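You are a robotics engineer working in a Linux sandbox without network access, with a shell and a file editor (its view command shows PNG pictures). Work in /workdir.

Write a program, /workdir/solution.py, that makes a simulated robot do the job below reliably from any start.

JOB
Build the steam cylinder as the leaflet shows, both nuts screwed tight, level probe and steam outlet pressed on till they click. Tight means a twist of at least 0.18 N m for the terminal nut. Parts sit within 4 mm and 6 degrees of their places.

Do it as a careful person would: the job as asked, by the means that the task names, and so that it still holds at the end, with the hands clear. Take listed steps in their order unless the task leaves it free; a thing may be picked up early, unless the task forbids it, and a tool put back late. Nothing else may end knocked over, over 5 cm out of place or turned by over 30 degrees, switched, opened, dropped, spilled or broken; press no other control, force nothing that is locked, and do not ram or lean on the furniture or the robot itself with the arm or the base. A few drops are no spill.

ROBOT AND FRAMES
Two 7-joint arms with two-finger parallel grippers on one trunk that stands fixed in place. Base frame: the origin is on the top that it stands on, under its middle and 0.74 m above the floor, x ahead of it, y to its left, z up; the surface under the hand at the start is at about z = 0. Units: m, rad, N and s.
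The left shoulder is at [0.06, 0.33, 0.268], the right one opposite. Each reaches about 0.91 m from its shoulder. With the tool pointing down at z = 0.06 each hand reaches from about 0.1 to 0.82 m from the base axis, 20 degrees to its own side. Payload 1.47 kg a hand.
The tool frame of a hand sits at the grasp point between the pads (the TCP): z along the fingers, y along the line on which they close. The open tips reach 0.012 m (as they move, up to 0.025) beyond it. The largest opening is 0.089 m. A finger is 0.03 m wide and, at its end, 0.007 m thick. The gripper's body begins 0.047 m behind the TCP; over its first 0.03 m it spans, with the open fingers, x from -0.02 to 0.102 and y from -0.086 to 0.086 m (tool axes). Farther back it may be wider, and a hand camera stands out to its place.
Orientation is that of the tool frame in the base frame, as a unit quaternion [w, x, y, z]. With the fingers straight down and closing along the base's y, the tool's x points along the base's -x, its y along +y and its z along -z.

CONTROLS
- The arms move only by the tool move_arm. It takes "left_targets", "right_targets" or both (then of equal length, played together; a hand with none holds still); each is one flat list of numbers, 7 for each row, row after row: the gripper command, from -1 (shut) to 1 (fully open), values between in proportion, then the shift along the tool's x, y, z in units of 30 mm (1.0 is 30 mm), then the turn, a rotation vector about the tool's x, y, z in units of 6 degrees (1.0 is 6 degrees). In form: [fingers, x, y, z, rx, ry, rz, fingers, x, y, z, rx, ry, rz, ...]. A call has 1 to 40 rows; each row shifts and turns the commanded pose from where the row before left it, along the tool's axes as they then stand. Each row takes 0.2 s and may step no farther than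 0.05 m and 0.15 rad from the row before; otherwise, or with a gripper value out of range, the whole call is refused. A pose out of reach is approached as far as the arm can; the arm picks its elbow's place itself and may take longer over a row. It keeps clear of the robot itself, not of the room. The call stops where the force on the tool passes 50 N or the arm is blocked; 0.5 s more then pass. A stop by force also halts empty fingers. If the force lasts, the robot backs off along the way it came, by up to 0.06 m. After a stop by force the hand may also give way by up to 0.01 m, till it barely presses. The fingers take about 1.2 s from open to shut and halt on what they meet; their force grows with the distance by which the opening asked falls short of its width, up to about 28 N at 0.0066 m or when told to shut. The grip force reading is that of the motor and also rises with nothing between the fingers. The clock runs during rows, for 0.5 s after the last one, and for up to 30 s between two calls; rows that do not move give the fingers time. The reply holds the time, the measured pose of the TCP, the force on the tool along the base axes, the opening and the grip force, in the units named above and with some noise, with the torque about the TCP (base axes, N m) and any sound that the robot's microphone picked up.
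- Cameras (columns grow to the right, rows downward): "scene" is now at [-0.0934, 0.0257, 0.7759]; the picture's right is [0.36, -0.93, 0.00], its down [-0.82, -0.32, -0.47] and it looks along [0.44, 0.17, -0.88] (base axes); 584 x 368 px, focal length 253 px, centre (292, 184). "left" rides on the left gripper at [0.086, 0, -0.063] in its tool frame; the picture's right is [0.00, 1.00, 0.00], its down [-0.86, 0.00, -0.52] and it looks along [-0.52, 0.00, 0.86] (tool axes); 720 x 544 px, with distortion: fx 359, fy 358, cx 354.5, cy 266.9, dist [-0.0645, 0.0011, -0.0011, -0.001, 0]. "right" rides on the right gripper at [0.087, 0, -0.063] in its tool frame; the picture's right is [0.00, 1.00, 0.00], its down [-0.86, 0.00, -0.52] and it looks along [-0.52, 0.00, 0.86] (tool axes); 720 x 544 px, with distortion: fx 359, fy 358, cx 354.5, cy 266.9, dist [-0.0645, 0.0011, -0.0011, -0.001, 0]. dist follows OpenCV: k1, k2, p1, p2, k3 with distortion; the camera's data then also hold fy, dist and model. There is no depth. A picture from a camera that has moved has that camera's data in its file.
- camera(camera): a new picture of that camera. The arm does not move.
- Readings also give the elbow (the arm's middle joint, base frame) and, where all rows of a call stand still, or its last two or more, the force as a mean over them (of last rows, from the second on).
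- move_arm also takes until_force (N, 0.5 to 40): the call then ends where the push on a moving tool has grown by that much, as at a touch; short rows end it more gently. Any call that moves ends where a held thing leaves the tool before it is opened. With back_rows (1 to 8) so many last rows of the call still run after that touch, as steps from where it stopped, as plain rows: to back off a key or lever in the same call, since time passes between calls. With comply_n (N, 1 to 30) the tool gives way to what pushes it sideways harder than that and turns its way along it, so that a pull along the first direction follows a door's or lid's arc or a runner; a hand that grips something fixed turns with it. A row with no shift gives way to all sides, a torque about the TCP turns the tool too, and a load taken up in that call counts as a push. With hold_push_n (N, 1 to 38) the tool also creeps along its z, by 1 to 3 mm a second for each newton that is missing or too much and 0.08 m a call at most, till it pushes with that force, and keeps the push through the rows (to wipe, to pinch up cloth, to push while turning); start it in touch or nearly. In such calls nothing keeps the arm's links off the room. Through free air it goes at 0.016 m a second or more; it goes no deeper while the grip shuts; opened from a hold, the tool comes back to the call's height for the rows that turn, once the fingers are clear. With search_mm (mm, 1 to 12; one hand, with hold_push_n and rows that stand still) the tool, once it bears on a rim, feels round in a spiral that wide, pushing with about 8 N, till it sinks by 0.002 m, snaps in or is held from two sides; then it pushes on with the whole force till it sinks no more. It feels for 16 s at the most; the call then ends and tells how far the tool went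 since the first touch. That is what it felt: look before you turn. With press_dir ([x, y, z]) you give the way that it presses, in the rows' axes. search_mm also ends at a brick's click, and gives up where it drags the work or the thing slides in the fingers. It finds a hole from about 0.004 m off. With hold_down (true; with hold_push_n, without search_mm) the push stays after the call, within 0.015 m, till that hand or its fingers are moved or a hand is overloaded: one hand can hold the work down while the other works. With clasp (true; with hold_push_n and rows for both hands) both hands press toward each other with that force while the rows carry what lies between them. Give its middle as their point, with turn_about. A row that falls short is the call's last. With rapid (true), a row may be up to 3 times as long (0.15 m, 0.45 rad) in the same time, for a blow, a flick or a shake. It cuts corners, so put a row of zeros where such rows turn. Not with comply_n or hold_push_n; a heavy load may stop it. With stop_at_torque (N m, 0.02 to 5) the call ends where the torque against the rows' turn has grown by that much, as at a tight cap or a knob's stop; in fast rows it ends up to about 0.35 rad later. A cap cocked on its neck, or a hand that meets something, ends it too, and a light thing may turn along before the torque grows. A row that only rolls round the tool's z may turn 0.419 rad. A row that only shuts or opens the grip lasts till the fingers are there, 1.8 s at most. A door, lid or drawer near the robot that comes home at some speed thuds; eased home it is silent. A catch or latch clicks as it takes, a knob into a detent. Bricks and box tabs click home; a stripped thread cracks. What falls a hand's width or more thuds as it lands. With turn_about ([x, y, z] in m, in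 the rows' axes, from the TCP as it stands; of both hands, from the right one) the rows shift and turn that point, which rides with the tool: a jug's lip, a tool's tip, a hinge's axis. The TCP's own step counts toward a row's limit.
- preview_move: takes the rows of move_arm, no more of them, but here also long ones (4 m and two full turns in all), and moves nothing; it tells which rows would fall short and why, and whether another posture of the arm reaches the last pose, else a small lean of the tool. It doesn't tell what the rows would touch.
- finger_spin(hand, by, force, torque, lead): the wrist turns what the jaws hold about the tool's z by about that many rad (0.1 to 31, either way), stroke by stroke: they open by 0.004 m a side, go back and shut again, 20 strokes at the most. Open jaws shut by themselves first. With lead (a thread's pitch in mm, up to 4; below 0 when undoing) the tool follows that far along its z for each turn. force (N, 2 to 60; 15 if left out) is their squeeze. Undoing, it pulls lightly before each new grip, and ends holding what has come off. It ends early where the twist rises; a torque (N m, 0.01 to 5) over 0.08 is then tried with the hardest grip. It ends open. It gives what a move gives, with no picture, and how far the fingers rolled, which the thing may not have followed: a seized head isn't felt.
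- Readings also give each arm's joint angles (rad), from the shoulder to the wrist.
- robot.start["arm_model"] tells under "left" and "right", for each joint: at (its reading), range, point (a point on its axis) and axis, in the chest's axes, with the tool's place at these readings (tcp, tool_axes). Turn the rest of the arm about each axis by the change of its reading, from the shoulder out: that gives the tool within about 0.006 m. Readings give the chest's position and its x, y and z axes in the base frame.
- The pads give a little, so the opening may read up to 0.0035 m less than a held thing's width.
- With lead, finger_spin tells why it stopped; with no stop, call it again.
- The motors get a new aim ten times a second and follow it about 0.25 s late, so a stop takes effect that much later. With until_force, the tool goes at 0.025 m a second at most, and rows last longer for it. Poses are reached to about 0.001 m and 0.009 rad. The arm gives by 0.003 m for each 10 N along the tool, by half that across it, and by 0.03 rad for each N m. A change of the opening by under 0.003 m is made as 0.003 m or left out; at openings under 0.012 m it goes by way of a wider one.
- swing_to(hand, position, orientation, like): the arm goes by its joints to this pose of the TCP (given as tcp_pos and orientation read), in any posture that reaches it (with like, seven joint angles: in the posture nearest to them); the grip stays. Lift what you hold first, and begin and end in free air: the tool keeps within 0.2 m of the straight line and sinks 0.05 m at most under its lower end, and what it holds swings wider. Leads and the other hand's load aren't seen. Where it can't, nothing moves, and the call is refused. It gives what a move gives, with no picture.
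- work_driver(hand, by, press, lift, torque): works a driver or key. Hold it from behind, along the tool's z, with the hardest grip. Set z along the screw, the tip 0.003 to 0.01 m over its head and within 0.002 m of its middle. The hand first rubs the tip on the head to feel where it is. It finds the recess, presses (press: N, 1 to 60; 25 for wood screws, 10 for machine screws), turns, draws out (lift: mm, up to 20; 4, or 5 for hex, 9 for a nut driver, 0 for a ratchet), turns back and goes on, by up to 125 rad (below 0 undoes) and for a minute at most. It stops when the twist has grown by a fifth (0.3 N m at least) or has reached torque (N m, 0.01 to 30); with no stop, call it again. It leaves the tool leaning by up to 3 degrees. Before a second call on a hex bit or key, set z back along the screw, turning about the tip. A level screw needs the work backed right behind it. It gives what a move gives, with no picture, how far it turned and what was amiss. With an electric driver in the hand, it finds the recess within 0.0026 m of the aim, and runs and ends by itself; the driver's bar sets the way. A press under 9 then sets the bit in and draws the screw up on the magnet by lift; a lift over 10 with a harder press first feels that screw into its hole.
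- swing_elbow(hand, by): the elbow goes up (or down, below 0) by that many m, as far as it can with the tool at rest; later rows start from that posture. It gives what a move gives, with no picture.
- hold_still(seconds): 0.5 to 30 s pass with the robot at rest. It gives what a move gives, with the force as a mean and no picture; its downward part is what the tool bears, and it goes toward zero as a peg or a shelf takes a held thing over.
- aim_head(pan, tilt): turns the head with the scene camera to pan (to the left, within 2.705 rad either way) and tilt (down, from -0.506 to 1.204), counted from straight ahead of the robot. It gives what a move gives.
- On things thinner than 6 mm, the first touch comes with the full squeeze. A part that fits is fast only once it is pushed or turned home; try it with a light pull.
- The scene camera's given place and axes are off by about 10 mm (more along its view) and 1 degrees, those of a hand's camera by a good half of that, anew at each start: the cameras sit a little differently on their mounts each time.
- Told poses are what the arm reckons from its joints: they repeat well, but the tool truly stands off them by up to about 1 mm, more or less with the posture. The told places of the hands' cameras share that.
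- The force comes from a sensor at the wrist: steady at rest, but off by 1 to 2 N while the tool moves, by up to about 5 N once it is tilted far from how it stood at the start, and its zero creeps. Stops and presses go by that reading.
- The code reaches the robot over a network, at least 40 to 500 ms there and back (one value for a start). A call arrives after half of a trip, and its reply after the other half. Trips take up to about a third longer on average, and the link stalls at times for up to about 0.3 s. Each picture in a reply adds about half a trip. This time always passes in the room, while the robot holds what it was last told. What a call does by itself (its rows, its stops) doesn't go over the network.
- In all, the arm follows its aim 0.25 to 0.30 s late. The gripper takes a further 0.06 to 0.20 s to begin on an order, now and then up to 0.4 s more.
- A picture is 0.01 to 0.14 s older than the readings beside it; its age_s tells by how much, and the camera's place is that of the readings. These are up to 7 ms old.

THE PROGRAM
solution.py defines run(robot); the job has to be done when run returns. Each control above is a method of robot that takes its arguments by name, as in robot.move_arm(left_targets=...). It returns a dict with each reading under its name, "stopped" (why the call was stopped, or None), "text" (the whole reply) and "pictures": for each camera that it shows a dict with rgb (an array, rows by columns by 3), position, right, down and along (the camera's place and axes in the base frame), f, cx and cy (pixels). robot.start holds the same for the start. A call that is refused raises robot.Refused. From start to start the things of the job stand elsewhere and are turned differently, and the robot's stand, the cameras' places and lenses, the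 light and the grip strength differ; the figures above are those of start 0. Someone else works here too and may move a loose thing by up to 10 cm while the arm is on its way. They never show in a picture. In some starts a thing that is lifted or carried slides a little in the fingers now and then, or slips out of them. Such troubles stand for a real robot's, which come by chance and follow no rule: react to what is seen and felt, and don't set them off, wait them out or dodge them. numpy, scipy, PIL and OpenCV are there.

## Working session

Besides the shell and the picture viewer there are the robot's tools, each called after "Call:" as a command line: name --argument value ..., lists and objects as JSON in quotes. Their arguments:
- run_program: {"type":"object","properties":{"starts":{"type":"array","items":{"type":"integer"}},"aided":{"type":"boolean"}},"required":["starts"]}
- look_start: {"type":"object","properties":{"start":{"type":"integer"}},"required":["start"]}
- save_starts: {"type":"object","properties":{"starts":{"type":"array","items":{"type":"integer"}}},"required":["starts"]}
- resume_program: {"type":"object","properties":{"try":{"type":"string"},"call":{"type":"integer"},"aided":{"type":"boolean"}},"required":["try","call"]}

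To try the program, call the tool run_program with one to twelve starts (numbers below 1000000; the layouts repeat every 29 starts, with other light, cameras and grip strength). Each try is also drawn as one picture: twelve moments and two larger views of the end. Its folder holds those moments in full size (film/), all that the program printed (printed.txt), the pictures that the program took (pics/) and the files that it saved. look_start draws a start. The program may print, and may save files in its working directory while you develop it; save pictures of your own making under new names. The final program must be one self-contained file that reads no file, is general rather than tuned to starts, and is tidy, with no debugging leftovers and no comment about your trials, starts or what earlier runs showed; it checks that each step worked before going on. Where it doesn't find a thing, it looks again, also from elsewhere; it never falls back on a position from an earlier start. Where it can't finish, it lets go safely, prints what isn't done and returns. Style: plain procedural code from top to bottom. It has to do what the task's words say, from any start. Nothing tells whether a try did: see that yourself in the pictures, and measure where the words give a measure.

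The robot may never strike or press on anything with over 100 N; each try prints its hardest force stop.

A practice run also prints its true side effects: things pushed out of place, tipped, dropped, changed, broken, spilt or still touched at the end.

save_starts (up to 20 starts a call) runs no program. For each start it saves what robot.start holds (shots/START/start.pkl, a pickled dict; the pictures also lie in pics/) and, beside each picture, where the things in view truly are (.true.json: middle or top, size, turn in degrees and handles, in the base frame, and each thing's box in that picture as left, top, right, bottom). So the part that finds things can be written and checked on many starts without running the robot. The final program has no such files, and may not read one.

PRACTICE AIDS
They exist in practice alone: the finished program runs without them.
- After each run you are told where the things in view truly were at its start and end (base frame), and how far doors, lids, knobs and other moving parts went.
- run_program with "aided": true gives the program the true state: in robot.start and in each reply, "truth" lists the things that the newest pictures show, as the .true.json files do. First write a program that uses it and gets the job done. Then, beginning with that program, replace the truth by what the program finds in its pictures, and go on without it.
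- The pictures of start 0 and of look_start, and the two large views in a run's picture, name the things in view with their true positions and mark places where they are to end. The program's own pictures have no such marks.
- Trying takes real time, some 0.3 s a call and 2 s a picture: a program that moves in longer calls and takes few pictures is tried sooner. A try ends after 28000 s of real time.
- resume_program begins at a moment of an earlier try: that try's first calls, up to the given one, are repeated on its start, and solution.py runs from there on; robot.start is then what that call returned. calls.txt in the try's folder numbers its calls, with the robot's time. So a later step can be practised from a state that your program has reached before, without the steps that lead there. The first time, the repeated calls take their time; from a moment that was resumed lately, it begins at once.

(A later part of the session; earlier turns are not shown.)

```bash
cd /workdir; cat src/g_plan.py; cat devk.py; cat solution.py; cat t8h.py; cat t7.py; cat t11.py; cat off.py
```

```text
# ---------------------------------------------------------------- planning grasps

def site(z, width, depth, rank=0, y=0, turned=(0, 0, 0)):
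    """A place for the pads, in mm: they close along its y and the tips pass it by up to depth. Rank 0 is best."""
    return {"frame": shift(0, y / 1000, z / 1000) @ turn(np.radians(turned)), "width": width / 1000,
            "depth": depth / 1000, "rank": rank}


ENDWAYS = (90, 0, 0)
SITES = {
    "strainer": [site(99, 12.8, 10), site(70, 30.2, 12, 2)],
    "electrode": [site(145, 5.7, 20), site(145, 5.7, 20, 0.5, turned=(0, 0, 90))],
    "bar": [site(5, 26, 3.5, turned=(0, 0, 90))] + [site(8, 26, 5, 1, y, (0, 0, 90)) for y in (-47, 47)],
    "gasket": [site(2.5, 8.4, 2, 0, y) for y in (71.4, -71.4)],
    "lid": [site(16, 24, 8, turned=(0, 0, angle)) for angle in range(0, 360, 15)],
    "washer": [site(2.4, 24, 4.5)],
    "nut": [site(9, 25.6, 5), site(6, 25.6, 5, 1), site(12.5, 25.6, 5, 1), site(7, 14, 7, 3, turned=ENDWAYS)],
    "probe": [site(46, 16, 8), site(18, 4.8, 6, 3), site(28, 55.8, 6, 4, turned=ENDWAYS)],
    "outlet": [site(36, 22.8, 9), site(10, 33.6, 9, 1), site(23, 45.8, 9, 3, turned=ENDWAYS)],
}
TURNS = np.array([about_z(angle) for angle in range(0, 360, 15)])
LEANS = (0, -15, -30, 15, 25, -45, -68)
MOST_SLOPE = 0.28  # of the line on which the fingers close

# The tilts in which a part is laid down to be gripped anew, the one nearest to its seat first; and where.
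STAGES = {"strainer": (0, 90), "electrode": (94,), "nut": (0, 90, 180), "probe": (90,), "outlet": (101, 0, 180)}
SPOTS = [(0.09, -0.36), (0.04, -0.36), (0.12, -0.33), (-0.125, -0.27), (-0.125, -0.2), (0.05, 0.14), (0.05, 0.22),
         (-0.125, -0.12), (0.12, -0.11), (0.05, 0.29), (-0.06, 0.28)]

# Round the board: table, leaflet, wall, what stands beyond its two ends, and the room under the shell's rim.
SURROUNDINGS = [box(-600, 600, -900, 900, -50, 0), box(385, 500, -900, 900, 0, 900), box(185, 400, -40, 900, 0, 60),
                box(215, 400, -40, 900, 0, 130), box(250, 400, -40, 900, 0, 270),
                box(-170, 170, -900, -440, 0, 78), box(-170, 170, -900, -475, 0, 150), box(-200, 200, 440, 900, 0, 60),
                tube(81, 12, 133, hole=74)]
TRUNK = [tube(55, 0, 800), tube(65, 0, 340, x=60, y=330), tube(65, 0, 340, x=60, y=-330)]
ROOMY, TIGHT, GROUND_GAP = 0.004, 0.001, 0.0012
TRAVEL_LEVELS = (0.26, 0.23, 0.205)


def shape(solids, pose=np.eye(4)):
    """Solids prepared for clearance checks."""
    return {"solids": solids, "points": apply(pose, surface(solids, 0.005)), "back": inverse(pose),
            "centres": np.array([solid["centre"] for solid in solids]), "sizes": np.array([solid["size"] for solid in solids])}


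@lru_cache(maxsize=None)
def hand_shape(opening, closing_to=None):
    return shape(fingers(opening, closing_to) + HAND_BODY)


@lru_cache(maxsize=None)
def part_shape(kind):
    return shape(SOLIDS[kind])


def room_without(part):
    """The obstacles while this part is handled."""
    return [shape(*body) for body in bodies(part) + [(SURROUNDINGS, SCENE["board"]), (TRUNK, np.eye(4))]]


def keeps_off(points, body, margin):
    """Whether all the points stay margin away from the body."""
    local = apply(body["back"], points)
    near = (body["centres"] + body["sizes"] + margin > local.min(axis=0)) & (body["centres"] - body["sizes"] - margin < local.max(axis=0))
    return all(distance_to(body["solids"][k], local).min() >= margin for k in np.flatnonzero(near.all(axis=1)))


def is_clear(body, pose, room, margin):
    """Whether the body stays margin away from what is beside it and GROUND_GAP above what is under it."""
    pose = shift(z=max(margin - GROUND_GAP, 0)) @ pose
    points, back = apply(pose, body["points"]), inverse(pose)
    return (all(keeps_off(points, other, margin) for other in room)
            and all(keeps_off(apply(back, other["points"]), body, margin) for other in room))


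def lean_of(tool):
    return np.degrees(np.arctan2(-tool[..., 2, 0], -tool[..., 2, 2]))


def strain(hand, tool):
    """How awkward a pose is: the arm folded or stretched, the wrist rolled far, the hand leaning."""
    outward = tool[:2, 3] - ROBOT["arms"][hand]["point"][0][:2]
    roll = wrapped(heading(tool[:3, 1]) + 90 - heading(outward))
    return 4 * abs(np.linalg.norm(outward) - 0.38) + abs(roll) / 360 + abs(lean_of(tool)) / 12 + 8 * abs(tool[2, 1])


def raised(tool, points, level):
    """The tool's pose, lifted until none of the points that ride with it is below level."""
    return shift(z=max(0, level - apply(tool, points)[:, 2].min())) @ tool


def in_reach(hand, tool, points, room):
    """Whether the arm can come down to this pose with its forearm clear of the room."""
    model, joints = ROBOT["arms"][hand], posture(hand, tool)
    if joints is None or posture(hand, raised(tool, points, TRAVEL_LEVELS[-1])) is None:
        return False
    links = arm_chain(model, joints)
    forearm = np.linspace(apply(links[5], model["point"][5]), apply(links[3], model["point"][3]), 10)[:8]
    return all(keeps_off(forearm, other, 0.052) for other in room)


def turned_copies(kind, pose):
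    """The poses in which the part looks just the same."""
    if kind not in SYMMETRY:
        pose = shift(*pose[:3, 3]) @ about_z(heading(pose[:3, 2])) @ about_y(tilt(pose))
    return pose @ TURNS[::SYMMETRY.get(kind, 15) // 15]


def fingerprint(pose):
    return (pose.round(4) + 0).tobytes()


def pad_points(place, lean, headroom):
    """Where on the pad the site may lie so that the pad's lower corner stays off the ground: across and depth."""
    sine, cosine = np.sin(np.radians(lean)), np.cos(np.radians(lean))
    options = [(across, min(place["depth"], (headroom - GROUND_GAP - 0.0003 - 0.015 * abs(sine) + across * sine) / cosine))
               for across in np.array([0, 4, -4, 8, -8, 11, -11]) / 1000]
    options = [(across, depth) for across, depth in options if depth >= (min(place["depth"], 0.005) if lean else 0)]
    options = options[:1] + [option for option in options[1:] if abs(option[0]) == 0.008]
    return options + [(across, depth / 2) for across, depth in options if not lean]


def grasps(kind, pose):
    """All ways to take the part, best first. Each has the tool's pose and the grip: the part in the tool's frame."""
    found, tried = [], set()
    levels = levels_near(middle(kind, pose))[:2]
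    for place, copy in product(SITES[kind], turned_copies(kind, pose)):
        frame = copy @ place["frame"]
        pitch = np.degrees(np.arctan2(-frame[2, 0], frame[2, 2]))
        facing = frame @ about_y(-pitch)
        if abs(frame[2, 1]) > MOST_SLOPE or fingerprint(facing) in tried:
            continue
        tried.add(fingerprint(facing))
        height = frame[2, 3] - abs(frame[2, 1]) * (place["width"] / 2 + 0.012)
        for lean in LEANS:
            for across, depth in {pad for level in levels for pad in pad_points(place, lean, height - level)}:
                pad = shift(across, 0, finger_reach(place["width"]) - depth)
                hold = pad @ about_y(lean - 180)
                tool, grip = facing @ inverse(hold), hold @ about_y(pitch) @ inverse(place["frame"])
                cost = place["rank"] + 150 * (place["depth"] - depth) + 150 * abs(across)
                found += [{"kind": kind, "hand": hand, "tool": tool, "grip": grip, "width": place["width"], "pad": pad,
                           "cost": cost + strain(hand, tool)} for hand in HANDS]
    return sorted(found, key=lambda grasp: grasp["cost"])


def load_points(grasp):
    """Points of the hand and of the part that it holds, in the tool's frame."""
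    return np.vstack([hand_shape(grasp["width"])["points"], apply(grasp["grip"], part_shape(grasp["kind"])["points"])])


def opening_for(grasp, margin):
    return grasp["width"] + 3 * margin + 0.002


def can_take(grasp, room, margin):
    return (is_clear(hand_shape(opening_for(grasp, margin), grasp["width"]), grasp["tool"], room, margin)
            and is_clear(hand_shape(grasp["width"] + 0.002), inverse(grasp["grip"]), [part_shape(grasp["kind"])], 0.0002)
            and in_reach(grasp["hand"], grasp["tool"], load_points(grasp), room))


def goal_at(kind, pose, lowest_lean, highest_lean):
    return {"pose": pose, "copies": turned_copies(kind, pose), "leans": (lowest_lean, highest_lean)}


def placements(grasp, goal, room):
    """Poses of the tool that bring the part to the goal and leave the hand room to open, best first."""
    opened = hand_shape(grasp["width"] + 0.007, grasp["width"])
    tools = goal["copies"] @ inverse(grasp["grip"])
    tools = tools[(abs(tools[:, 2, 1]) < MOST_SLOPE) & (lean_of(tools) > goal["leans"][0]) & (lean_of(tools) < goal["leans"][1])]
    for margin, low in product((ROOMY, 0.0005), sorted(tools, key=lambda tool: strain(grasp["hand"], tool))):
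        tool = raised(low, opened["points"], BOARD_TOP + GROUND_GAP + 0.0003)
        if (tool[2, 3] - low[2, 3] < 0.009 and is_clear(opened, tool, room, margin)
                and in_reach(grasp["hand"], tool, load_points(grasp), room)):
            yield tool


def transfers(kind, pose, goals, room, margins):
    """Each grasp that can bring the part from this pose to one of the goals, with that goal."""
    reached = {}
    for margin, grasp in product(margins, grasps(kind, pose)):
        key = (grasp["hand"], fingerprint(grasp["grip"]))
        if key not in reached:
            reached[key] = next((goal for goal in goals if next(placements(grasp, goal, room), None) is not None), None)
        if reached[key] and (margin >= ROOMY or lean_of(grasp["tool"]) > -40) and can_take(grasp, room, margin):
            yield dict(grasp, opening=opening_for(grasp, margin)), reached[key]


def free_spots(kind, part_tilt, room):
    """Goals on the board where the part can be laid down in this tilt."""
    headings = (0, 90) if kind == "bar" else (0,) if part_tilt % 180 == 0 else (45, 75, 100)
    for spot, angle in product(SPOTS, headings):
        pose = resting(kind, apply(SCENE["board"], [*spot, 0]), BOARD_TOP, part_tilt, angle)
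        if is_clear(part_shape(kind), shift(z=0.002) @ pose, room, 0.012):
            yield goal_at(kind, pose, -46, 46)


def plans(part, seat):
    """Grasps with their goals: the seat if that can be done at once, else a spot from which to go on."""
    kind, room = part["kind"], room_without(part)
    yield from transfers(kind, part["pose"], [seat], room, (ROOMY, TIGHT))
    known = [seat]
    for part_tilt in STAGES.get(kind, (0,)):
        onward = list(known)
        spots = (spot for spot in free_spots(kind, part_tilt, room) if any(transfers(kind, spot["pose"], onward, room, (0.006,))))
        while some := list(islice(spots, 3)):
            yield from transfers(kind, part["pose"], some, room, (ROOMY, TIGHT))
            known += some
# dev helpers on top of the solution's motion layer
import pickle, builtins, time
def log(*a): builtins.print(*a,file=open('log.txt','a'))
def r1(v,k=1000): return np.round(np.array(v)*k,1).tolist()
def say(h,tag):
    r=ROBOT['now']; p=tool_pose(h)
    t=[l for l in r['text'].split('\n') if not l.startswith(('left_','right_','chest','head','time_s','left joints','right joints'))]
    log('%6.1f'%r['time_s'],tag,h[0],'p',r1(p[:3,3]),'e',r1(p[:3,3]-AIM[h][:3,3]),'q',np.round(np.degrees(r[h+'_joint angles'])).astype(int).tolist(),'F',r[h+'_wrist_force'],'w',r[h+'_gripper_width'],' | '.join(t).replace('the force on the tool changed by as much as was asked; the commanded pose now lies on the row\'s line, as far along as the tool got','TOUCH'))
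def truth(*names,cam='scene',save=None):
    r=ROBOT['robot'].camera(camera=cam); out=[]
    if save: pickle.dump(dict(pic=r['pictures'][cam],tool=tool_pose(cam) if cam!='scene' else None,w=ROBOT['now'].get(cam+'_gripper_width'),truth=r.get('truth')),open(save+'.pkl','wb'))
    for t in r['truth']:
        if any(n in t['name'] for n in names): log('    TRUE',t['name'],t['centre'],'yaw',t['yaw'],'tilt',t['tilt'],t['foot_top_z']); out.append(t)
    return out
def resume(robot):
    if 'arm_model' not in robot.start: robot.start['arm_model']=pickle.load(open('/workdir/shots/0/start.pkl','rb'))['arm_model']
    robot.start.update(robot.hold_still(seconds=.5)); connect(robot)
    for h in HANDS:
        if reading(h,'grasp_force')>8: OPENING[h]=0
for f in ('src/a_head.py','src/b_motion.py','devk.py'): exec(open('/workdir/'+f).read())
def go(h,p,yaw,lean=0,tag='swing'):
    ok=swing(h,hand_pose(p,yaw,lean))
    if not ok: log('refused',h,r1(p),yaw,lean,posture(h,hand_pose(p,yaw,lean)) is not None)
    return ok
def shot(h,name):
    r=ROBOT['robot'].camera(camera=h)
    pickle.dump(dict(pic=r['pictures'][h],hand=h,tool=tool_pose(h),other=tool_pose('left'),ow=reading('left','gripper_width'),q=reading('left','joint angles'),w=reading(h,'gripper_width'),truth=r.get('truth')),open(name+'.pkl','wb'))
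def pv(h,g):
    t=robot_.preview_move(**{h+'_targets':rows_between(h,AIM[h],g,.04)})['text']
    return 'ok' if 'every row is in reach' in t else t[:230].replace('\n',' ')
def run(robot):
    global robot_; robot_=robot
    connect(robot); L,R=HANDS
    go(L,[.36,.26,.30],180); go(R,[.36,-.04,.39],90,55)
    for w in (.089,.03):
        jaws(L,w)
        for yaw in (180,90): go(L,[.36,.26,.30],yaw); shot(R,'g%d_%d'%(yaw,w*1000))
    go(L,[.3,.55,.33],180)
    for p in ([.177,-.273,.04],[.217,-.294,.04],[.254,-.308,.04],[.118,-.053,.04],[.132,-.134,.04],[.157,.004,.04]):
        for yaw,lean in ((0,0),(90,0),(180,0),(-90,0),(0,-20),(0,-35),(90,-20),(90,-35),(180,20),(60,-30)):
            g=hand_pose(p,yaw,lean)
            if posture(R,g) is None or posture(R,shift(z=.13)@g) is None: continue
            if not swing(R,shift(z=.25)@g): log(p,yaw,lean,'hover refused',posture(R,shift(z=.25)@g) is not None); continue
            log(p,yaw,lean,np.degrees(posture(R,g)).round().astype(int).tolist(),pv(R,g))
    for park in ([.3,-.52,.33],[.1,-.7,.33]):
      go(R,park,180); log('left, right parked',park)
      for p in ([.177,-.273,.04],[.217,-.294,.04],[.254,-.308,.04]):
        for yaw,lean in ((0,0),(180,0),(-90,0),(-90,20),(90,-20),(0,-20)):
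            g=hand_pose(p,yaw,lean)
            if posture(L,g) is None: continue
            if not swing(L,shift(z=.2)@g): log(p,yaw,lean,'hover refused',posture(L,shift(z=.2)@g) is not None); continue
            log(p,yaw,lean,pv(L,g))
      go(L,[.3,.55,.33],180)
exec(open('off.py').read())
from tab import load
st=pickle.load(open('shots/0/start.pkl','rb'))
class R: start=st
connect(R)
NAMES={'strainer':'tall strainer','electrode':'electrode','bar':'spacer bar','gasket':'rim gasket','lid':'cylinder lid','washer':'sealing washer','nut':'terminal nut','probe':'level probe','outlet':'steam outlet'}
def true_pose(kind,t,flip=0):
    tl=t['tilt']
    if kind=='electrode' and tl<20: R=about_z(t['yaw'])
    elif kind=='nut' and 20<tl<160: R=about_z(180 if tl<80 else flip)@about_y(tl)
    elif 20<tl<160: R=about_z(t['yaw']+90+flip)@about_y(tl)
    else: R=about_z(t['yaw']+90)@about_y(tl)
    return shift(*t['centre'])@R@shift(z=-HH[kind]/2000)
def placed(solid,pose): return dict(solid,centre=apply(pose,solid['centre']),size=abs(pose[:3,:3])@solid['size'])

def setup(s,upto,flip=0):
    th=load(s); sh=th['cylinder shell'][0]['centre']
    SCENE['shell']=SCENE['board']=shift(*sh[:2]); BUILT[:]=SOLIDS['shell']
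    LOOSE[:]=[{'kind':k,'pose':true_pose(k,t,flip)} for k,n in NAMES.items() for t in th.get(n,[])]
    for i,(kind,x,y,z,a) in enumerate(STEPS):
        local=shift(x/1000,y/1000,z/1000)@about_z(a)
        part=next((p for p in LOOSE if p['kind']==kind),None)
        if i==upto: return part,goal_at(kind,SCENE['shell']@shift(z=LET_GO.get(kind,0))@local,*((-36,36) if kind in('probe','outlet','electrode') else (-8,8)))
        LOOSE[:]=[p for p in LOOSE if p is not part]; BUILT.extend(placed(so,local) for so in SOLIDS[kind])
def gaps(body,pose,room):
    out=[]
    for bi,(solids,back) in enumerate(room['bodies']):
        for si,so in enumerate(solids):
            d=distance_to(so,apply(back@pose,body['points'])); out.append((round(d.min()*1000,1),bi,si,(body['points'][d.argmin()]*1000).round().tolist()))
    near=apply(inverse(pose),room['points'])
    for si,so in enumerate(body['solids']):
        d=distance_to(so,near); out.append((round(d.min()*1000,1),'hand',si,((room['points'][d.argmin()]-SCENE['shell'][:3,3])*1000).round().tolist()))
    return sorted(out,key=lambda o:o[0])[:2]
def why(kind,pose,room,n=12,f=lambda g:True):
    for g in [g for g in grasps(kind,pose) if f(g)][:n]:
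        print(g['hand'],round(heading(g['tool'][:3,1])-90),round(lean_of(g['tool'])),'w',g['width'],(g['centre']*1000).round(1),'ik',posture(g['hand'],g['tool']) is not None,in_reach(g['hand'],g['tool'],load_points(g),room),gaps(hand_shape(g['width']+.005,g['width']),g['tool'],room),gaps(hand_shape(g['width']+.002),np.eye(4),room_of([(SOLIDS[kind],g['grip'])]))[0][0])
exec(open('off.py').read())
ST={}
for d in DS[int(sys.argv[1])::2]:
    t0=time.time(); sv=[V(d,'sv%d'%i) for i in range(4)]
    for h in HANDS: MOUNT[h]=np.eye(4)
    s0,SCENE['shell']=find_shell(sv[:2]); tr=T(d,''); sh=np.array(T(d,'shell')[0]['centre']); t1=time.time()
    for h,k,far in (('left','L',sv[:2]),('right','R',sv[2:])): sc=calibrate(h,[V(d,'cal%s%d'%(k,i)) for i in range(4)],far)
    BUILT[:]=SOLIDS['shell']; t2=time.time(); LOOSE.clear(); o=''
    for kind in dict.fromkeys(ALLK):
        n=ALLK.count(kind); L=leads(sv,kind,n); LOOSE+=[{'kind':kind,'pose':p} for s,p in L[:n]]; o+=' '+kind[0]+','.join('%.2f'%s for s,p in L)
    print(d[-2:],'cal %.2f'%sc,mm(SCENE['shell'])[:2]-sh[:2]*1000,mm(SCENE['board'])[:2]-sh[:2]*1000,'%.2f %.2f'%(heading(SCENE['shell'][:3,0]),heading(SCENE['board'][:3,0])),'t %.0f %.0f %.0f'%(t1-t0,t2-t1,time.time()-t2),o)
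    for p in LOOSE:
        s,bad=compare(p['kind'],p['pose'],tr)
        if bad: print('     ',s)
    pickle.dump((dict(MOUNT),dict(WHITE),dict(SCENE),list(LOOSE)),open('st%s.pkl'%d[-2:],'wb'))
exec(open('off.py').read())
ims=[]; rng=np.random.default_rng(0)
for d in DS[int(sys.argv[1])::2]:
    STATE(d); tr=T(d,''); o=''
    for kind,k in (('nut',0),('nut',1),('probe',0),('outlet',0),('strainer','')):
        names=['%s%s_%d'%(kind,k,i) for i in (0,1)]; names=[n for n in names if os.path.exists(d+'/'+n+'.pkl')]
        vs=[V(d,n) for n in names]
        if not vs: o+=' %s:noviews'%kind; continue
        t=T(d,kind)[k or 0]; p=np.array(t['centre'])+np.r_[rng.normal(0,.003,2),0]
        part=min((q for q in LOOSE if q['kind']==kind),key=lambda q:np.linalg.norm(middle(kind,q['pose'])-p))
        if np.linalg.norm(middle(kind,part['pose'])-p)<.03: p=middle(kind,part['pose'])
        t0=time.time(); s,pose=identify(vs,kind,p,.014,part); c,bad=compare(kind,pose,tr)
        o+=' %s%.2f(%d,%.0fs)'%(kind[0],s,len(vs),time.time()-t0)
        if bad or s<.4 or (kind=='nut' and t['tilt']):
            o+=' ['+c+' h%.0f]'%heading(pose[:3,2])
            for v in vs: ims.append(overlay(v,[(SOLIDS[kind],pose)],size=220)); cv2.putText(ims[-1],d[-2:]+' %.2f'%s,(3,14),0,.5,(0,255,255),1)
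    print(d[-2:],o)
mont(ims,'v/m%s.png'%sys.argv[1],6,flip=False)
# offline harness
import pickle,glob,time,sys,os
for f in sorted(glob.glob('/workdir/src/*.py')): exec(compile(open(f).read(),f,'exec'))
np.set_printoptions(suppress=True,precision=2,linewidth=170)
def V(d,n):
    p=pickle.load(open('%s/%s.pkl'%(d,n),'rb')); v=make_view(p.get('hand','right'),p['pic'],p['tool'],p['w']); v['truth']=p['truth']; v['name']=n; return v
def T(d,name): return [t for t in pickle.load(open(d+'/all.pkl','rb')) if name in t['name']]
def mm(p): return (p[:3,3]*1000).round(1)
def overlay(v,bodies,others=[],scale=3,pad=15,crop=True,size=None):
    P=[project(v,apply(inverse(camera_pose(v))@pose,outline(v,s,pose,others)[0])) for s,pose in bodies]; P=np.vstack(P)
    im=v['lens']['rgb'][:,:,::-1]; x0=y0=0
    if crop and len(P):
        x0,y0=np.maximum(P.min(0)-pad,0).astype(int); x1,y1=(P.max(0)+pad).astype(int); im=im[y0:y1,x0:x1]
    if size: scale=size/max(im.shape[:2])
    im=cv2.resize(im,None,fx=scale,fy=scale,interpolation=cv2.INTER_CUBIC)
    im=(255*(im/255.)**.75).astype(np.uint8)
    for u in P-[x0,y0]: cv2.circle(im,tuple(int(round(((k+.5)*scale-.5)*16)) for k in u),16,(255,0,255),-1,cv2.LINE_AA,4)
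    return im
from mont import mont
DS=sorted(glob.glob('/workdir/runs/017_*'))
def fitdims(build,par,free,data,reaches=(3,2,2),sig=1.5):
    """data: list of [views,pose,spreads,others,(mount)]; per-item pose is refitted together with the dimensions"""
    par=dict(par); par0=dict(par)
    def pts(p,sp,eye):
        out=[edges_of(s,sp,eye) for s in build(p) if s['edges']]; return np.vstack([o[0] for o in out]),np.vstack([o[1] for o in out])
    for reach in reaches:
        A=np.eye(len(free))/sig**2*4; b=np.array([(par0[k]-par[k]) for k in free])/sig**2*4; scs=[]
        for it in data:
            views,pose,spreads,others,mount=it; MOUNT.update(mount); solids=build(par)
            sc,pose=refine(views,solids,pose,spreads,others); it[1]=pose; scs.append(sc)
            sp6=np.r_[np.array(spreads[:3])/1000,np.radians(spreads[3:])]; fr=shift(*apply(pose,solids[0]['centre']))
            J=[];g=[];w=[]
            for v in views:
                cam=camera_pose(v); eye=apply(inverse(pose),cam[:3,3]); sp=4*np.linalg.norm(eye-solids[0]['centre'])/359
                P,D=pts(par,sp,eye); ok=in_sight(v,apply(pose,P),[(solids,pose)]+others); tc=inverse(cam)@pose
                u=project(v,apply(tc,P)); al=unit(project(v,apply(tc,P+1e-4*D))-u); n=np.c_[-al[:,1],al[:,0]]
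                cols=[]
                for k in free:
                    for e in (1e-4,-1e-4):
                        Q=pts({**par,k:par[k]+e},sp,eye)[0]
                        if Q.shape==P.shape: break
                    cols.append(((project(v,apply(tc,Q))-u)*n).sum(1)/e)
                for way in np.eye(6): cols.append(((project(v,apply(inverse(cam)@fr@nudge(.01*way*sp6)@inverse(fr)@pose,P))-u)*n).sum(1)/.01)
                gap,tr=nearest_edges(v,u[ok],n[ok],reach); J.append(np.array(cols).T[ok]); g.append(gap); w.append(tr/(1+(gap/(.5*reach))**2))
            J=np.vstack(J);g=np.concatenate(g);w=np.concatenate(w); H=(J.T*w)@J; r=(J.T*w)@g; k=len(free)
            Hi=np.linalg.inv(H[k:,k:]+np.eye(6)); A+=H[:k,:k]-H[:k,k:]@Hi@H[k:,:k]; b+=r[:k]-H[:k,k:]@Hi@r[k:]
        d=np.linalg.solve(A,b)
        for k,x in zip(free,d): par[k]+=x
    print('score %.2f'%np.mean(scs),{k:(round(float(par[k]),2),round(float(s),2)) for k,s in zip(free,np.sqrt(np.diag(np.linalg.inv(A))))})
    return par
def CAL(d): 
    c=pickle.load(open('cal.pkl','rb')); return {h:c[d,h] for h in HANDS}
HH={'strainer':108,'electrode':160,'bar':10,'gasket':5,'lid':24,'washer':5,'nut':14,'probe':56,'outlet':46}
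def compare(kind,pose,truth):
    c=apply(pose,[0,0,HH[kind]/2000]); ts=[t for t in truth if kind in t['name']]
    if not ts: return '%s: no truth'%kind,0
    t=min(ts,key=lambda t:np.linalg.norm(c-t['centre'])); e=(c-t['centre'])*1000
    if t['tilt']>20 and t['tilt']<160: dy=wrapped(heading(pose[:3,2])-t['yaw']-90,180)
    elif kind in('lid','bar','electrode'): dy=wrapped(heading(pose[:3,0])-t['yaw']-(0 if kind=='electrode' else 90),360 if kind=='lid' else 180)
    else: dy=0
    bad=np.linalg.norm(e)>2.5 or abs(tilt(pose)-t['tilt'])>5 or abs(dy)>4
    return '%s e%s tilt %.0f/%d dyaw %.1f'%(kind,e.round(1).tolist(),tilt(pose),t['tilt'],dy),bad
ALLK=['lid','gasket','bar','strainer','electrode','electrode','outlet','probe','washer','washer','nut','nut']
def STATE(d):
    m,w,sc,lo=pickle.load(open('/workdir/st%s.pkl'%d[-2:],'rb')); MOUNT.update(m); WHITE.update(w); SCENE.update(sc); BUILT[:]=SOLIDS['shell']; LOOSE[:]=lo
```

```bash
cd /workdir; ls runs; ls start0/pics; ls v | head -50; python3 tab.py | head -40
```

```text
002_start1
004_start0
005_start0
006_start1
006_start11
006_start4
007_start0
008_start0
009_start0
010_start0
011_start0
012_start0
013_start0
014_start0
015_start0
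016_start0
017_start30
017_start33
017_start36
017_start39
017_start40
017_start44
017_start45
017_start54
018_start40
000_left.json
000_left.png
000_right.json
000_right.png
000_scene.json
000_scene.png
a.png
b.png
m0.png
m1.png
 0 sh 0.355 0.180| S( 102 -338 z 66 y 125 t  0) N(-158  -99 z 19 y-178 t  0) N( -77 -208 z 19 y-131 t  0) P(-158 -262 z 20 y  41 t 90) O(-146 -323 z 27 y 124 t101) L( 287  205 z133 y -90 t  0)
 1 sh 0.355 0.130| S( 104 -118 z 66 y   2 t  0) N( -69 -338 z 19 y -99 t  0) N(-181  -32 z 13 y  75 t 90) P( -64 -394 z 20 y  64 t 90) O(-160 -260 z 27 y-143 t101) L( 282  215 z133 y -90 t  0)
 2 sh 0.355 0.180| S(  42 -303 z 66 y -64 t  0) N(-138 -359 z 19 y-109 t  0) N(-168 -105 z 19 y-145 t  0) P(-154 -242 z 20 y -38 t 90) O(-131 -194 z 27 y -84 t101) L( 287  203 z133 y -89 t  0)
 3 sh 0.355 0.180| S( 115 -267 z 66 y  16 t  0) N( -82 -130 z 19 y  -9 t  0) N(-128 -347 z 19 y -71 t  0) P(-184 -306 z  8 y-161 t 90) O(-149 -108 z 27 y-106 t101)
 4 sh 0.355 0.230| S( 145 -252 z 66 y-155 t  0) N(-143 -122 z 19 y-131 t  0) N(-198 -226 z  7 y -44 t180) P( -60 -327 z 20 y  86 t 90) O(-157 -287 z 27 y  62 t101) L( 289  173 z133 y -89 t  0)
 5 sh 0.355 0.130| S(   7 -398 z 66 y  14 t  0) N(-111 -103 z 19 y  41 t  0) N(-145 -202 z 19 y -89 t  0) P( -45 -359 z 20 y -35 t 90) O(-176 -271 z 22 y  63 t 76)
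 6 sh 0.355 0.180| S( 142 -236 z 66 y   8 t  0) N( -15 -350 z 19 y 167 t  0) N( -95 -297 z 19 y 177 t  0) P(-139 -348 z 20 y  -8 t 90) O( -82 -380 z 27 y 177 t101) L( 283  202 z133 y -90 t  0)
 7 sh 0.355 0.180| S( 226 -105 z 15 y -89 t 90) N(-133 -341 z 19 y -97 t  0) N( -72 -353 z 19 y-112 t  0) P( -18 -258 z 20 y -61 t 90) O(-130 -163 z 27 y -81 t101) L( 286  187 z133 y -91 t  0)
 8 sh 0.355 0.180| S(  41 -314 z 66 y 178 t  0) N(-155 -253 z 19 y  36 t  0) N( -41 -337 z 19 y  34 t  0) P( -67 -176 z 20 y   0 t 90) O(-166 -137 z 26 y -39 t106) L( 288  260 z133 y -91 t  0)
 9 sh 0.355 0.180| S(  76 -377 z 66 y-156 t  0) N(-134 -294 z 19 y  11 t  0) N( -97 -242 z 19 y 165 t  0) P(-138 -337 z 20 y  55 t 90) O( -27 -263 z 27 y-103 t101)
10 sh 0.355 0.080| S( 144  -97 z 66 y-151 t  0) N( -76 -315 z 19 y-163 t  0) N( -48 -117 z 19 y -61 t  0) P(-138 -374 z 20 y  -2 t 90) O(-223 -214 z 15 y-177 t101) L( 284  223 z133 y -89 t  0)
11 sh 0.355 0.080| S( 165 -230 z 66 y-167 t  0) N(-178 -353 z 12 y -62 t 61) N(-148 -143 z 19 y-117 t  0) P(-101 -388 z 20 y  15 t 90) O(-110 -327 z 27 y 143 t101) L( 282  215 z133 y -90 t  0)
12 sh 0.355 0.180| S( 155 -114 z 66 y  45 t  0) N( -81 -383 z 19 y 162 t  0) N(-205 -341 z  7 y -91 t180) P( -54 -255 z 20 y   1 t 90) O(-109 -237 z 27 y  89 t101) L( 282  215 z133 y -90 t  0)
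13 sh 0.355 0.180| S( 126 -277 z 66 y 166 t  0) N( -87 -144 z 19 y-143 t  0) N(-148 -265 z 19 y   0 t  0) P(-146 -325 z 20 y -57 t 90) O(-142 -212 z 27 y  62 t101) L( 284  231 z133 y -90 t  0)
14 sh 0.355 0.080| S( 132 -360 z 66 y 124 t  0) N( -73 -301 z 19 y -61 t  0) N(-133 -102 z 19 y 135 t  0) P(-147 -179 z 20 y -95 t 90) O( -58 -370 z 27 y-114 t101)
15 sh 0.355 0.130| S(  -8 -361 z 66 y 146 t  0) N( -78 -198 z 19 y -54 t  0) N(-147  -92 z 19 y-113 t  0) P(-135 -197 z 20 y  47 t 90) O(-176 -287 z 22 y-105 t127)
16 sh 0.355 0.130| S( 110 -337 z 66 y 148 t  0) N( -62 -111 z 19 y-169 t  0) N( -59 -352 z 19 y 105 t  0) P(-174 -215 z 14 y-125 t104) O(-237 -183 z 15 y  81 t101)
17 sh 0.355 0.080| S( 156 -161 z 66 y 153 t  0) N( -59 -114 z 19 y  35 t  0) N(-130 -101 z 19 y-122 t  0) P(-185 -305 z  8 y 179 t 90) O(-130 -230 z 27 y 117 t101) L( 282  215 z133 y -90 t  0)
18 sh 0.355 0.180| S( 117 -116 z 66 y  62 t  0) N( -17 -118 z 19 y  57 t  0) N( -24 -393 z 19 y -43 t  0) P(-167 -261 z 20 y  81 t 90) O( -85 -252 z 27 y -80 t101)
19 sh 0.355 0.180| S(  88 -362 z 66 y  93 t  0) N(-115 -143 z 19 y -47 t  0) N(-178   56 z 12 y -41 t 60) P( -43 -259 z 20 y  58 t 90) O( -57 -398 z 27 y -40 t101) L( 288  254 z133 y -89 t  0)
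    ['red lead']
20 sh 0.355 0.230| S( 156 -338 z 66 y-161 t  0) N( -30 -113 z 19 y 176 t  0) N(-153 -183 z 19 y -13 t  0) P( -50 -389 z 20 y-166 t 90) O(-141 -262 z 27 y  95 t101) L( 282  215 z133 y -90 t  0)
    ['red lead']
21 sh 0.355 0.180| S( 124  -26 z 66 y -97 t  0) N( -80 -222 z 19 y-126 t  0) N( -37 -343 z 19 y  -4 t  0) P(-148 -349 z 20 y  -7 t 90) O(-116 -304 z 27 y-176 t101)
22 sh 0.355 0.180| S( 112 -279 z 66 y -52 t  0) N(-132 -185 z 19 y-161 t  0) N( -61 -367 z 19 y-113 t  0) P(-169  -42 z 20 y  39 t 90) O(-157 -252 z 27 y 116 t101) L( 282  215 z133 y -90 t  0)
23 sh 0.355 0.180| S( 116  -45 z 66 y -47 t  0) N(-154 -317 z 19 y-165 t  0) N( -80 -265 z 19 y  93 t  0) P( -71 -212 z 20 y 110 t 90) O(-155 -232 z 27 y  34 t101)
24 sh 0.355 0.180| S( 124 -352 z 66 y  28 t  0) N(-131 -328 z 19 y-169 t  0) N(-126 -239 z 19 y-166 t  0) P( -79 -277 z 20 y -43 t 90) O( -93 -396 z 27 y -61 t101) L( 284  223 z133 y -91 t  0)
25 sh 0.355 0.180| S( 118 -273 z 66 y -70 t  0) N(-179 -295 z 13 y  94 t 69) N(-106 -270 z 19 y -73 t  0) P(-144 -212 z 20 y   0 t 90) O( -95 -129 z 27 y-124 t101)
    DIFF [(0.075, -0.162, 0.092, -90.0, 1), (0.075, -0.227, 0.092, -90.0, 1), (-0.13, 0.0, 0.027, -90.0, 0), (-0.085, 0.19, 0.025, -90.0, 0), (0.094, 0.212, 0.024, -179.0, 0), (-0.035, -0.16, 0.024, -90.0, 0), (-0.035, -0.22, 0.024, -90.0, 0)]
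26 sh 0.355 0.180| S(  66 -275 z 66 y  83 t  0) N(-164 -238 z 19 y 138 t  0) N( -45 -346 z 19 y  54 t  0) P(-141 -116 z 20 y  35 t 90) O( -95 -217 z 27 y -73 t101) L( 282  215 z133 y -90 t  0)
    DIFF [(0.075, -0.162, 0.092, -90.0, 1), (0.075, -0.227, 0.092, -90.0, 1), (-0.13, 0.0, 0.027, -90.0, 0), (-0.085, 0.19, 0.025, -90.0, 0), (0.092, 0.174, 0.024, -87.0, 0), (-0.035, -0.16, 0.024, -90.0, 0), (-0.035, -0.22, 0.024, -90.0, 0)]
27 sh 0.355 0.180| S( 155 -122 z 66 y 158 t  0) N(-128 -262 z 19 y -60 t  0) N( -16 -356 z 19 y -55 t  0) P(-192 -313 z  8 y 173 t 90) O(-229 -129 z 15 y -13 t101) L( 282  215 z133 y -90 t  0)
28 sh 0.355 0.180| S( 140 -284 z 66 y  37 t  0) N( -99 -196 z 19 y  21 t  0) N(-179 -330 z 13 y  89 t 90) P( -94 -304 z 20 y  26 t 90) O( -81 -386 z 27 y   4 t101) L( 290  268 z133 y -91 t  0)
```

View /workdir/start0/pics/000_scene.png

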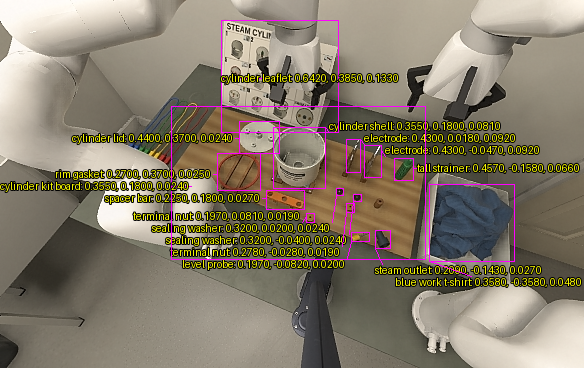

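```bash
cd /workdir; for d in 014 015 016; do echo == $d; ls runs/${d}_start0 | head -20; done; grep -n -i -B14 -A4 "snap" runs/01[3-6]_start0/log.txt | cut -c1-230 | tail -70
```

```text
== 014
calls.txt
film
film.png
log.txt
p0.pkl
p1.pkl
p2.pkl
p3.pkl
pics
printed.txt
solution.py
== 015
calls.txt
film
film.png
log.txt
p0.pkl
p1.pkl
p2.pkl
p3.pkl
p4.pkl
p5.pkl
p6.pkl
p7.pkl
p8.pkl
pics
printed.txt
solution.py
== 016
calls.txt
film
film.png
log.txt
outlet_in.pkl
outlet_t.pkl
p0.pkl
p1.pkl
p2.pkl
p3.pkl
p4.pkl
p5.pkl
p6.pkl
p7.pkl
p8.pkl
pics
printed.txt
probe_in.pkl
probe_t.pkl
solution.py
runs/016_start0/log.txt-1- 479.9 swing True r p [307.3, 180.1, 270.7] e [0.3, 0.1, -0.3] q [61, 18, 4, 87, -1, 75, -115] F [-0.7, -0.6, 0.2] w 0.0295 
runs/016_start0/log.txt-2- 484.6 touch r p [307.6, 180.2, 224.6] e [0.6, 0.2, 0.0] q [60, 19, 4, 93, -1, 68, -115] F [-0.1, 0.5, 0.6] w 0.0 stopped in row 4 (right hand): TOUCH
runs/016_start0/log.txt-3-    TRUE level probe [0.307, 0.18, 0.172] yaw -169.0 tilt 1 [0.144, 0.2]
runs/016_start0/log.txt-4- 486.6 push r p [307.3, 180.7, 224.5] e [0.3, 0.7, 2.9] q [60, 19, 4, 93, -1, 68, -115] F [-0.2, -0.1, 4.3] w 0.0 
runs/016_start0/log.txt-5- 488.1 push r p [307.3, 180.9, 223.5] e [0.3, 0.9, 4.9] q [60, 19, 4, 93, -1, 68, -115] F [-0.2, -0.2, 6.9] w 0.0 
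runs/016_start0/log.txt-6- 489.8 push r p [307.5, 181.0, 222.8] e [0.5, 1.0, 7.2] q [60, 19, 4, 94, -1, 67, -115] F [-0.4, -0.5, 9.4] w 0.0 
runs/016_start0/log.txt-7- 491.3 push r p [307.6, 180.7, 217.3] e [0.6, 0.7, 4.7] q [60, 19, 4, 94, -1, 67, -115] F [-0.2, -0.7, 6.9] w 0.0 
runs/016_start0/log.txt-8- 492.9 push r p [307.7, 181.5, 217.0] e [0.7, 1.5, 7.4] q [60, 19, 5, 94, -1, 66, -115] F [-0.8, -1.9, 11.1] w 0.0 
runs/016_start0/log.txt-9- 494.5 push r p [307.9, 181.6, 216.3] e [0.9, 1.6, 9.7] q [60, 19, 5, 94, -1, 66, -115] F [-1.4, -2.2, 14.6] w 0.0 
runs/016_start0/log.txt-10- 496.1 push r p [307.8, 181.9, 216.1] e [0.8, 1.9, 12.5] q [60, 19, 5, 94, -1, 66, -115] F [-1.3, -4.0, 18.1] w 0.0 
runs/016_start0/log.txt-11- 497.7 push r p [307.9, 182.1, 215.8] e [0.9, 2.1, 15.2] q [60, 19, 5, 94, -2, 66, -115] F [-2.4, -5.9, 22.5] w 0.0 
runs/016_start0/log.txt-12- 499.3 push r p [308.2, 181.9, 214.9] e [1.2, 1.9, 17.3] q [60, 19, 5, 95, -2, 65, -115] F [-2.7, -6.0, 26.3] w 0.0 
runs/016_start0/log.txt-13- 500.9 push r p [308.3, 182.0, 214.5] e [1.3, 2.0, 19.9] q [60, 19, 5, 95, -2, 65, -115] F [-3.7, -8.4, 30.7] w 0.0 
runs/016_start0/log.txt:14: 502.5 push r p [307.9, 181.2, 202.8] e [0.9, 1.2, 11.2] q [60, 20, 5, 96, -2, 64, -115] F [-3.1, -6.7, 19.6] w 0.0 heard: snap
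runs/016_start0/log.txt-15- 504.2 push r p [308.1, 181.4, 202.8] e [1.1, 1.4, 14.2] q [60, 20, 5, 96, -2, 64, -115] F [-3.9, -8.7, 24.3] w 0.0 
runs/016_start0/log.txt-16- 505.8 push r p [308.2, 181.7, 202.8] e [1.2, 1.7, 17.2] q [60, 20, 5, 96, -2, 64, -115] F [-3.7, -9.5, 28.1] w 0.0 
runs/016_start0/log.txt-17- 507.4 push r p [308.2, 181.8, 202.6] e [1.2, 1.8, 20.0] q [60, 20, 5, 96, -2, 64, -115] F [-5.0, -12.6, 34.0] w 0.0 
runs/016_start0/log.txt-18-    TRUE level probe [0.308, 0.182, 0.15] yaw -169.0 tilt 2 [0.122, 0.178]
--
runs/016_start0/log.txt-40-    TRUE steam outlet [0.355, 0.18, 0.174] yaw 90.0 tilt 0 [0.151, 0.197]
runs/016_start0/log.txt-41- 561.1 open r p [337.5, 180.3, 203.6] e [-0.4, 0.3, 0.0] q [70, 16, 2, 107, -41, 53, -85] F [-0.5, 0.3, 1.5] w 0.04 
runs/016_start0/log.txt-42-    TRUE steam outlet [0.355, 0.18, 0.174] yaw 90.0 tilt 0 [0.151, 0.197]
runs/016_start0/log.txt-43-    TRUE steam outlet [0.355, 0.18, 0.174] yaw 90.0 tilt 0 [0.151, 0.197]
runs/016_start0/log.txt-44- 565.1 swing True r p [354.5, 180.3, 266.5] e [-0.5, 0.3, -0.5] q [58, 23, 2, 81, -1, 77, -120] F [-0.2, 0.1, 0.7] w 0.04 
runs/016_start0/log.txt-45- 569.4 touch r p [354.7, 180.4, 222.2] e [-0.3, 0.4, 0.0] q [58, 24, 3, 87, -1, 70, -120] F [-0.5, 0.3, 1.2] w 0.0 stopped in row 4 (right hand): TOUCH
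runs/016_start0/log.txt-46-    TRUE steam outlet [0.355, 0.18, 0.174] yaw 90.0 tilt 0 [0.151, 0.197]
runs/016_start0/log.txt-47- 571.5 push r p [354.8, 180.6, 222.0] e [-0.2, 0.6, 2.8] q [58, 24, 3, 87, -1, 69, -120] F [-0.9, -0.5, 5.0] w 0.0 
runs/016_start0/log.txt-48- 573.1 push r p [355.0, 180.8, 222.0] e [0.0, 0.8, 5.8] q [58, 23, 3, 87, -1, 69, -120] F [-2.0, -0.9, 8.9] w 0.0 
runs/016_start0/log.txt-49- 574.7 push r p [354.9, 181.1, 221.7] e [-0.1, 1.1, 8.5] q [58, 23, 3, 87, -1, 69, -120] F [-1.8, -1.7, 12.7] w 0.0 
runs/016_start0/log.txt-50- 576.3 push r p [355.1, 181.9, 221.8] e [0.1, 1.9, 11.6] q [58, 23, 3, 87, -1, 69, -120] F [-3.1, -2.9, 17.9] w 0.0 
runs/016_start0/log.txt-51- 577.9 push r p [355.1, 182.5, 221.9] e [0.1, 2.5, 14.7] q [58, 23, 3, 87, -1, 69, -120] F [-3.4, -3.2, 21.6] w 0.0 
runs/016_start0/log.txt-52- 579.5 push r p [355.5, 183.3, 221.3] e [0.5, 3.3, 17.1] q [58, 23, 3, 87, -1, 68, -120] F [-3.5, -3.0, 25.0] w 0.0 
runs/016_start0/log.txt-53- 581.1 push r p [355.5, 184.1, 221.2] e [0.5, 4.1, 20.0] q [57, 23, 3, 88, -1, 68, -120] F [-4.2, -3.3, 29.0] w 0.0 
runs/016_start0/log.txt:54: 582.7 push r p [355.1, 182.7, 220.7] e [0.1, 2.7, 22.5] q [57, 23, 3, 88, -1, 68, -120] F [-7.2, -8.8, 33.5] w 0.0 heard: snap
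runs/016_start0/log.txt-55- 584.3 push r p [355.2, 182.9, 220.7] e [0.2, 2.9, 25.5] q [57, 23, 3, 88, -1, 68, -120] F [-8.2, -10.5, 37.2] w 0.0 
runs/016_start0/log.txt-56- 585.9 push r p [355.3, 183.1, 220.6] e [0.3, 3.1, 28.4] q [57, 23, 3, 88, -1, 68, -120] F [-9.2, -12.5, 41.4] w 0.0 
runs/016_start0/log.txt-57-    TRUE steam outlet [0.356, 0.182, 0.173] yaw 90.0 tilt 3 [0.149, 0.197]
runs/016_start0/log.txt-58-    TRUE steam outlet [0.356, 0.181, 0.173] yaw 90.0 tilt 0 [0.15, 0.196]
```

```bash
cd /workdir; cat runs/012_start0/log.txt | cut -c1-420 | tail -12; cat runs/011_start0/log.txt | cut -c1-200 | tail -32; cat mont.py
```

```text
 350.1 spin r p [355.4, 129.4, 197.3] F [-0.5, -0.2, 0.3] T [0.02, -0.1, 0.0] w 0.0385 0.1 fingers rolled: 12.601 | strokes: 6
{'stopped': None, 'time_s': 350.1, 'head pan, tilt': [0.367, 1.082], 'fingers rolled': 12.601, 'strokes': 6, 'pictures': {}}
    TRUE terminal nut [0.197, 0.081, 0.019] yaw -178.0 tilt 0 [0.012, 0.026]
    TRUE terminal nut [0.356, 0.129, 0.176] yaw -139.0 tilt 0 [0.169, 0.183]
 411.9 spin r p [354.3, 130.3, 195.3] F [-0.1, 0.0, 0.4] T [-0.02, -0.03, -0.01] w 0.0385 0.1 fingers rolled: 11.746 | strokes: 7 | stopped: the twist at the wrist rose to the torque asked for
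{'stopped': 'the twist at the wrist rose to the torque asked for', 'time_s': 411.9, 'head pan, tilt': [0.367, 1.082], 'fingers rolled': 11.746, 'strokes': 7, 'pictures': {}}
    TRUE terminal nut [0.197, 0.081, 0.019] yaw -178.0 tilt 0 [0.012, 0.026]
    TRUE terminal nut [0.356, 0.13, 0.174] yaw -134.0 tilt 0 [0.167, 0.181]
 424.8 spin r p [354.8, 130.5, 195.2] F [-0.2, 0.0, 0.4] T [-0.01, -0.05, 0.0] w 0.0385 0.0 fingers rolled: 0.017 | strokes: 2 | stopped: the twist at the wrist rose to the torque asked for
{'stopped': 'the twist at the wrist rose to the torque asked for', 'time_s': 424.8, 'head pan, tilt': [0.367, 1.082], 'fingers rolled': 0.017, 'strokes': 2, 'pictures': {}}
    TRUE terminal nut [0.197, 0.081, 0.019] yaw -178.0 tilt 0 [0.012, 0.026]
    TRUE terminal nut [0.355, 0.13, 0.174] yaw -135.0 tilt 0 [0.167, 0.181]
 103.6 None r p [431.6, -204.8, 41.5] F [0.4, -0.3, 0.7] T [-0.04, 0.03, 0.01] w 0.0259 28.0 stopped in row 11 (right hand): TOUCH
 124.0 insert r p [354.4, 181.8, 174.1] F [0.0, 0.2, -0.1] T [-0.02, -0.01, 0.0] w 0.0259 27.9 
 127.2 insert r p [354.6, 180.7, 138.7] F [0.2, 0.0, 0.5] T [-0.03, -0.01, 0.03] w 0.0259 28.2 stopped in row 12 (right hand): TOUCH
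    TRUE tall strainer [0.355, 0.18, 0.078] yaw 170.0 tilt 0 [0.024, 0.132]
    TRUE electrode [0.355, 0.231, 0.104] yaw -90.0 tilt 1 [0.024, 0.184]
    TRUE electrode [0.355, 0.13, 0.104] yaw -90.0 tilt 0 [0.024, 0.184]
    TRUE spacer bar [0.354, 0.18, 0.117] yaw -90.0 tilt 0 [0.112, 0.122]
    TRUE electrode [0.355, 0.231, 0.104] yaw -90.0 tilt 1 [0.024, 0.184]
    TRUE electrode [0.355, 0.13, 0.104] yaw -90.0 tilt 0 [0.024, 0.184]
    TRUE spacer bar [0.354, 0.18, 0.117] yaw -90.0 tilt 0 [0.112, 0.122]
 161.5 insert l p [405.8, 231.2, 173.3] F [-0.6, -0.2, 0.8] T [0.0, -0.02, 0.01] w 0.0083 27.7 stopped in row 5 (left hand): TOUCH
    TRUE rim gasket [0.356, 0.181, 0.14] yaw -90.0 tilt 0 [0.137, 0.142]
 174.0 grip lid l p [439.2, 370.7, 44.6] F [-0.4, 0.2, 0.5] T [-0.11, -0.01, -0.04] w 0.0248 28.1 
 182.5 insert l p [355.1, 180.5, 174.7] F [-1.1, 0.5, 1.0] T [0.0, 0.04, -0.01] w 0.0248 27.7 stopped in row 14 (left hand): TOUCH
    TRUE cylinder lid [0.355, 0.18, 0.154] yaw -90.0 tilt 0 [0.142, 0.166]
    TRUE cylinder lid [0.355, 0.18, 0.154] yaw -90.0 tilt 0 [0.142, 0.166]
 198.5 grip washer r p [320.4, 19.6, 44.1] F [-0.2, 0.4, 0.2] T [-0.06, -0.05, 0.01] w 0.0241 28.0 
 200.3 lift r p [320.2, 20.2, 64.2] F [-0.4, 0.6, 0.2] T [-0.08, -0.06, 0.0] w 0.0241 28.0 
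 208.2 insert r p [354.8, 230.4, 185.0] F [-0.2, 0.1, 0.7] T [-0.03, -0.04, 0.0] w 0.0241 27.5 stopped in row 9 (right hand): TOUCH
    TRUE sealing washer [0.355, 0.23, 0.165] yaw -90.0 tilt 0 [0.162, 0.167]
    TRUE sealing washer [0.32, -0.04, 0.024] yaw -90.0 tilt 0 [0.021, 0.026]
 217.6 grip washer r p [318.8, -40.6, 42.9] F [-0.8, 0.2, 0.5] T [-0.05, -0.13, 0.01] w 0.0241 27.9 
 219.2 lift r p [319.3, -40.5, 63.5] F [-0.4, 0.5, 0.1] T [-0.07, -0.08, 0.01] w 0.0241 28.1 
 230.9 insert r p [354.1, 129.7, 183.7] F [-0.2, 0.1, 0.9] T [-0.03, -0.06, 0.02] w 0.0241 27.9 stopped in row 9 (right hand): TOUCH
    TRUE sealing washer [0.355, 0.229, 0.165] yaw -90.0 tilt 0 [0.162, 0.167]
    TRUE sealing washer [0.356, 0.129, 0.165] yaw -90.0 tilt 0 [0.162, 0.167]
 240.9 grip nut r p [278.1, -28.6, 40.0] F [-0.3, 0.2, 0.4] T [-0.02, -0.06, 0.01] w 0.0256 28.4 
 251.1 insert r p [354.8, 130.7, 200.8] F [0.0, 0.5, 0.6] T [-0.03, -0.04, 0.02] w 0.0256 27.8 stopped in row 12 (right hand): TOUCH
    TRUE terminal nut [0.197, 0.081, 0.019] yaw -178.0 tilt 0 [0.012, 0.026]
    TRUE terminal nut [0.355, 0.13, 0.18] yaw -131.0 tilt 0 [0.173, 0.187]
import cv2, pickle, numpy as np, sys
def mont(files,out,cols=2,scale=1.0,crop=None,flip=True):
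    ims=[]
    for f in files:
        if isinstance(f,str):
            im=pickle.load(open(f,'rb'))['pic']['rgb'][:,:,::-1] if f.endswith('pkl') else cv2.imread(f)
        else: im=f
        if crop: im=im[crop[1]:crop[3],crop[0]:crop[2]]
        if flip: im=im[::-1,::-1]
        im=cv2.resize(np.ascontiguousarray(im),None,fx=scale,fy=scale,interpolation=cv2.INTER_CUBIC if scale>1 else cv2.INTER_AREA)
        if isinstance(f,str): cv2.putText(im,f.split('/')[-1][:-4],(5,18),0,0.55,(0,255,255),1)
        ims.append(im)
    H=max(i.shape[0] for i in ims); W=max(i.shape[1] for i in ims)
    ims=[cv2.copyMakeBorder(i,0,H-i.shape[0],0,W-i.shape[1],cv2.BORDER_CONSTANT) for i in ims]
    while len(ims)%cols: ims.append(np.zeros_like(ims[0]))
    cv2.imwrite(out,np.vstack([np.hstack(ims[i:i+cols]) for i in range(0,len(ims),cols)]))
if __name__=='__main__':
    d,out,cols,scale=sys.argv[1:5]
    mont([d+'/'+n+('' if '.' in n else '.pkl') for n in sys.argv[5:]],out,int(cols),float(scale))
```

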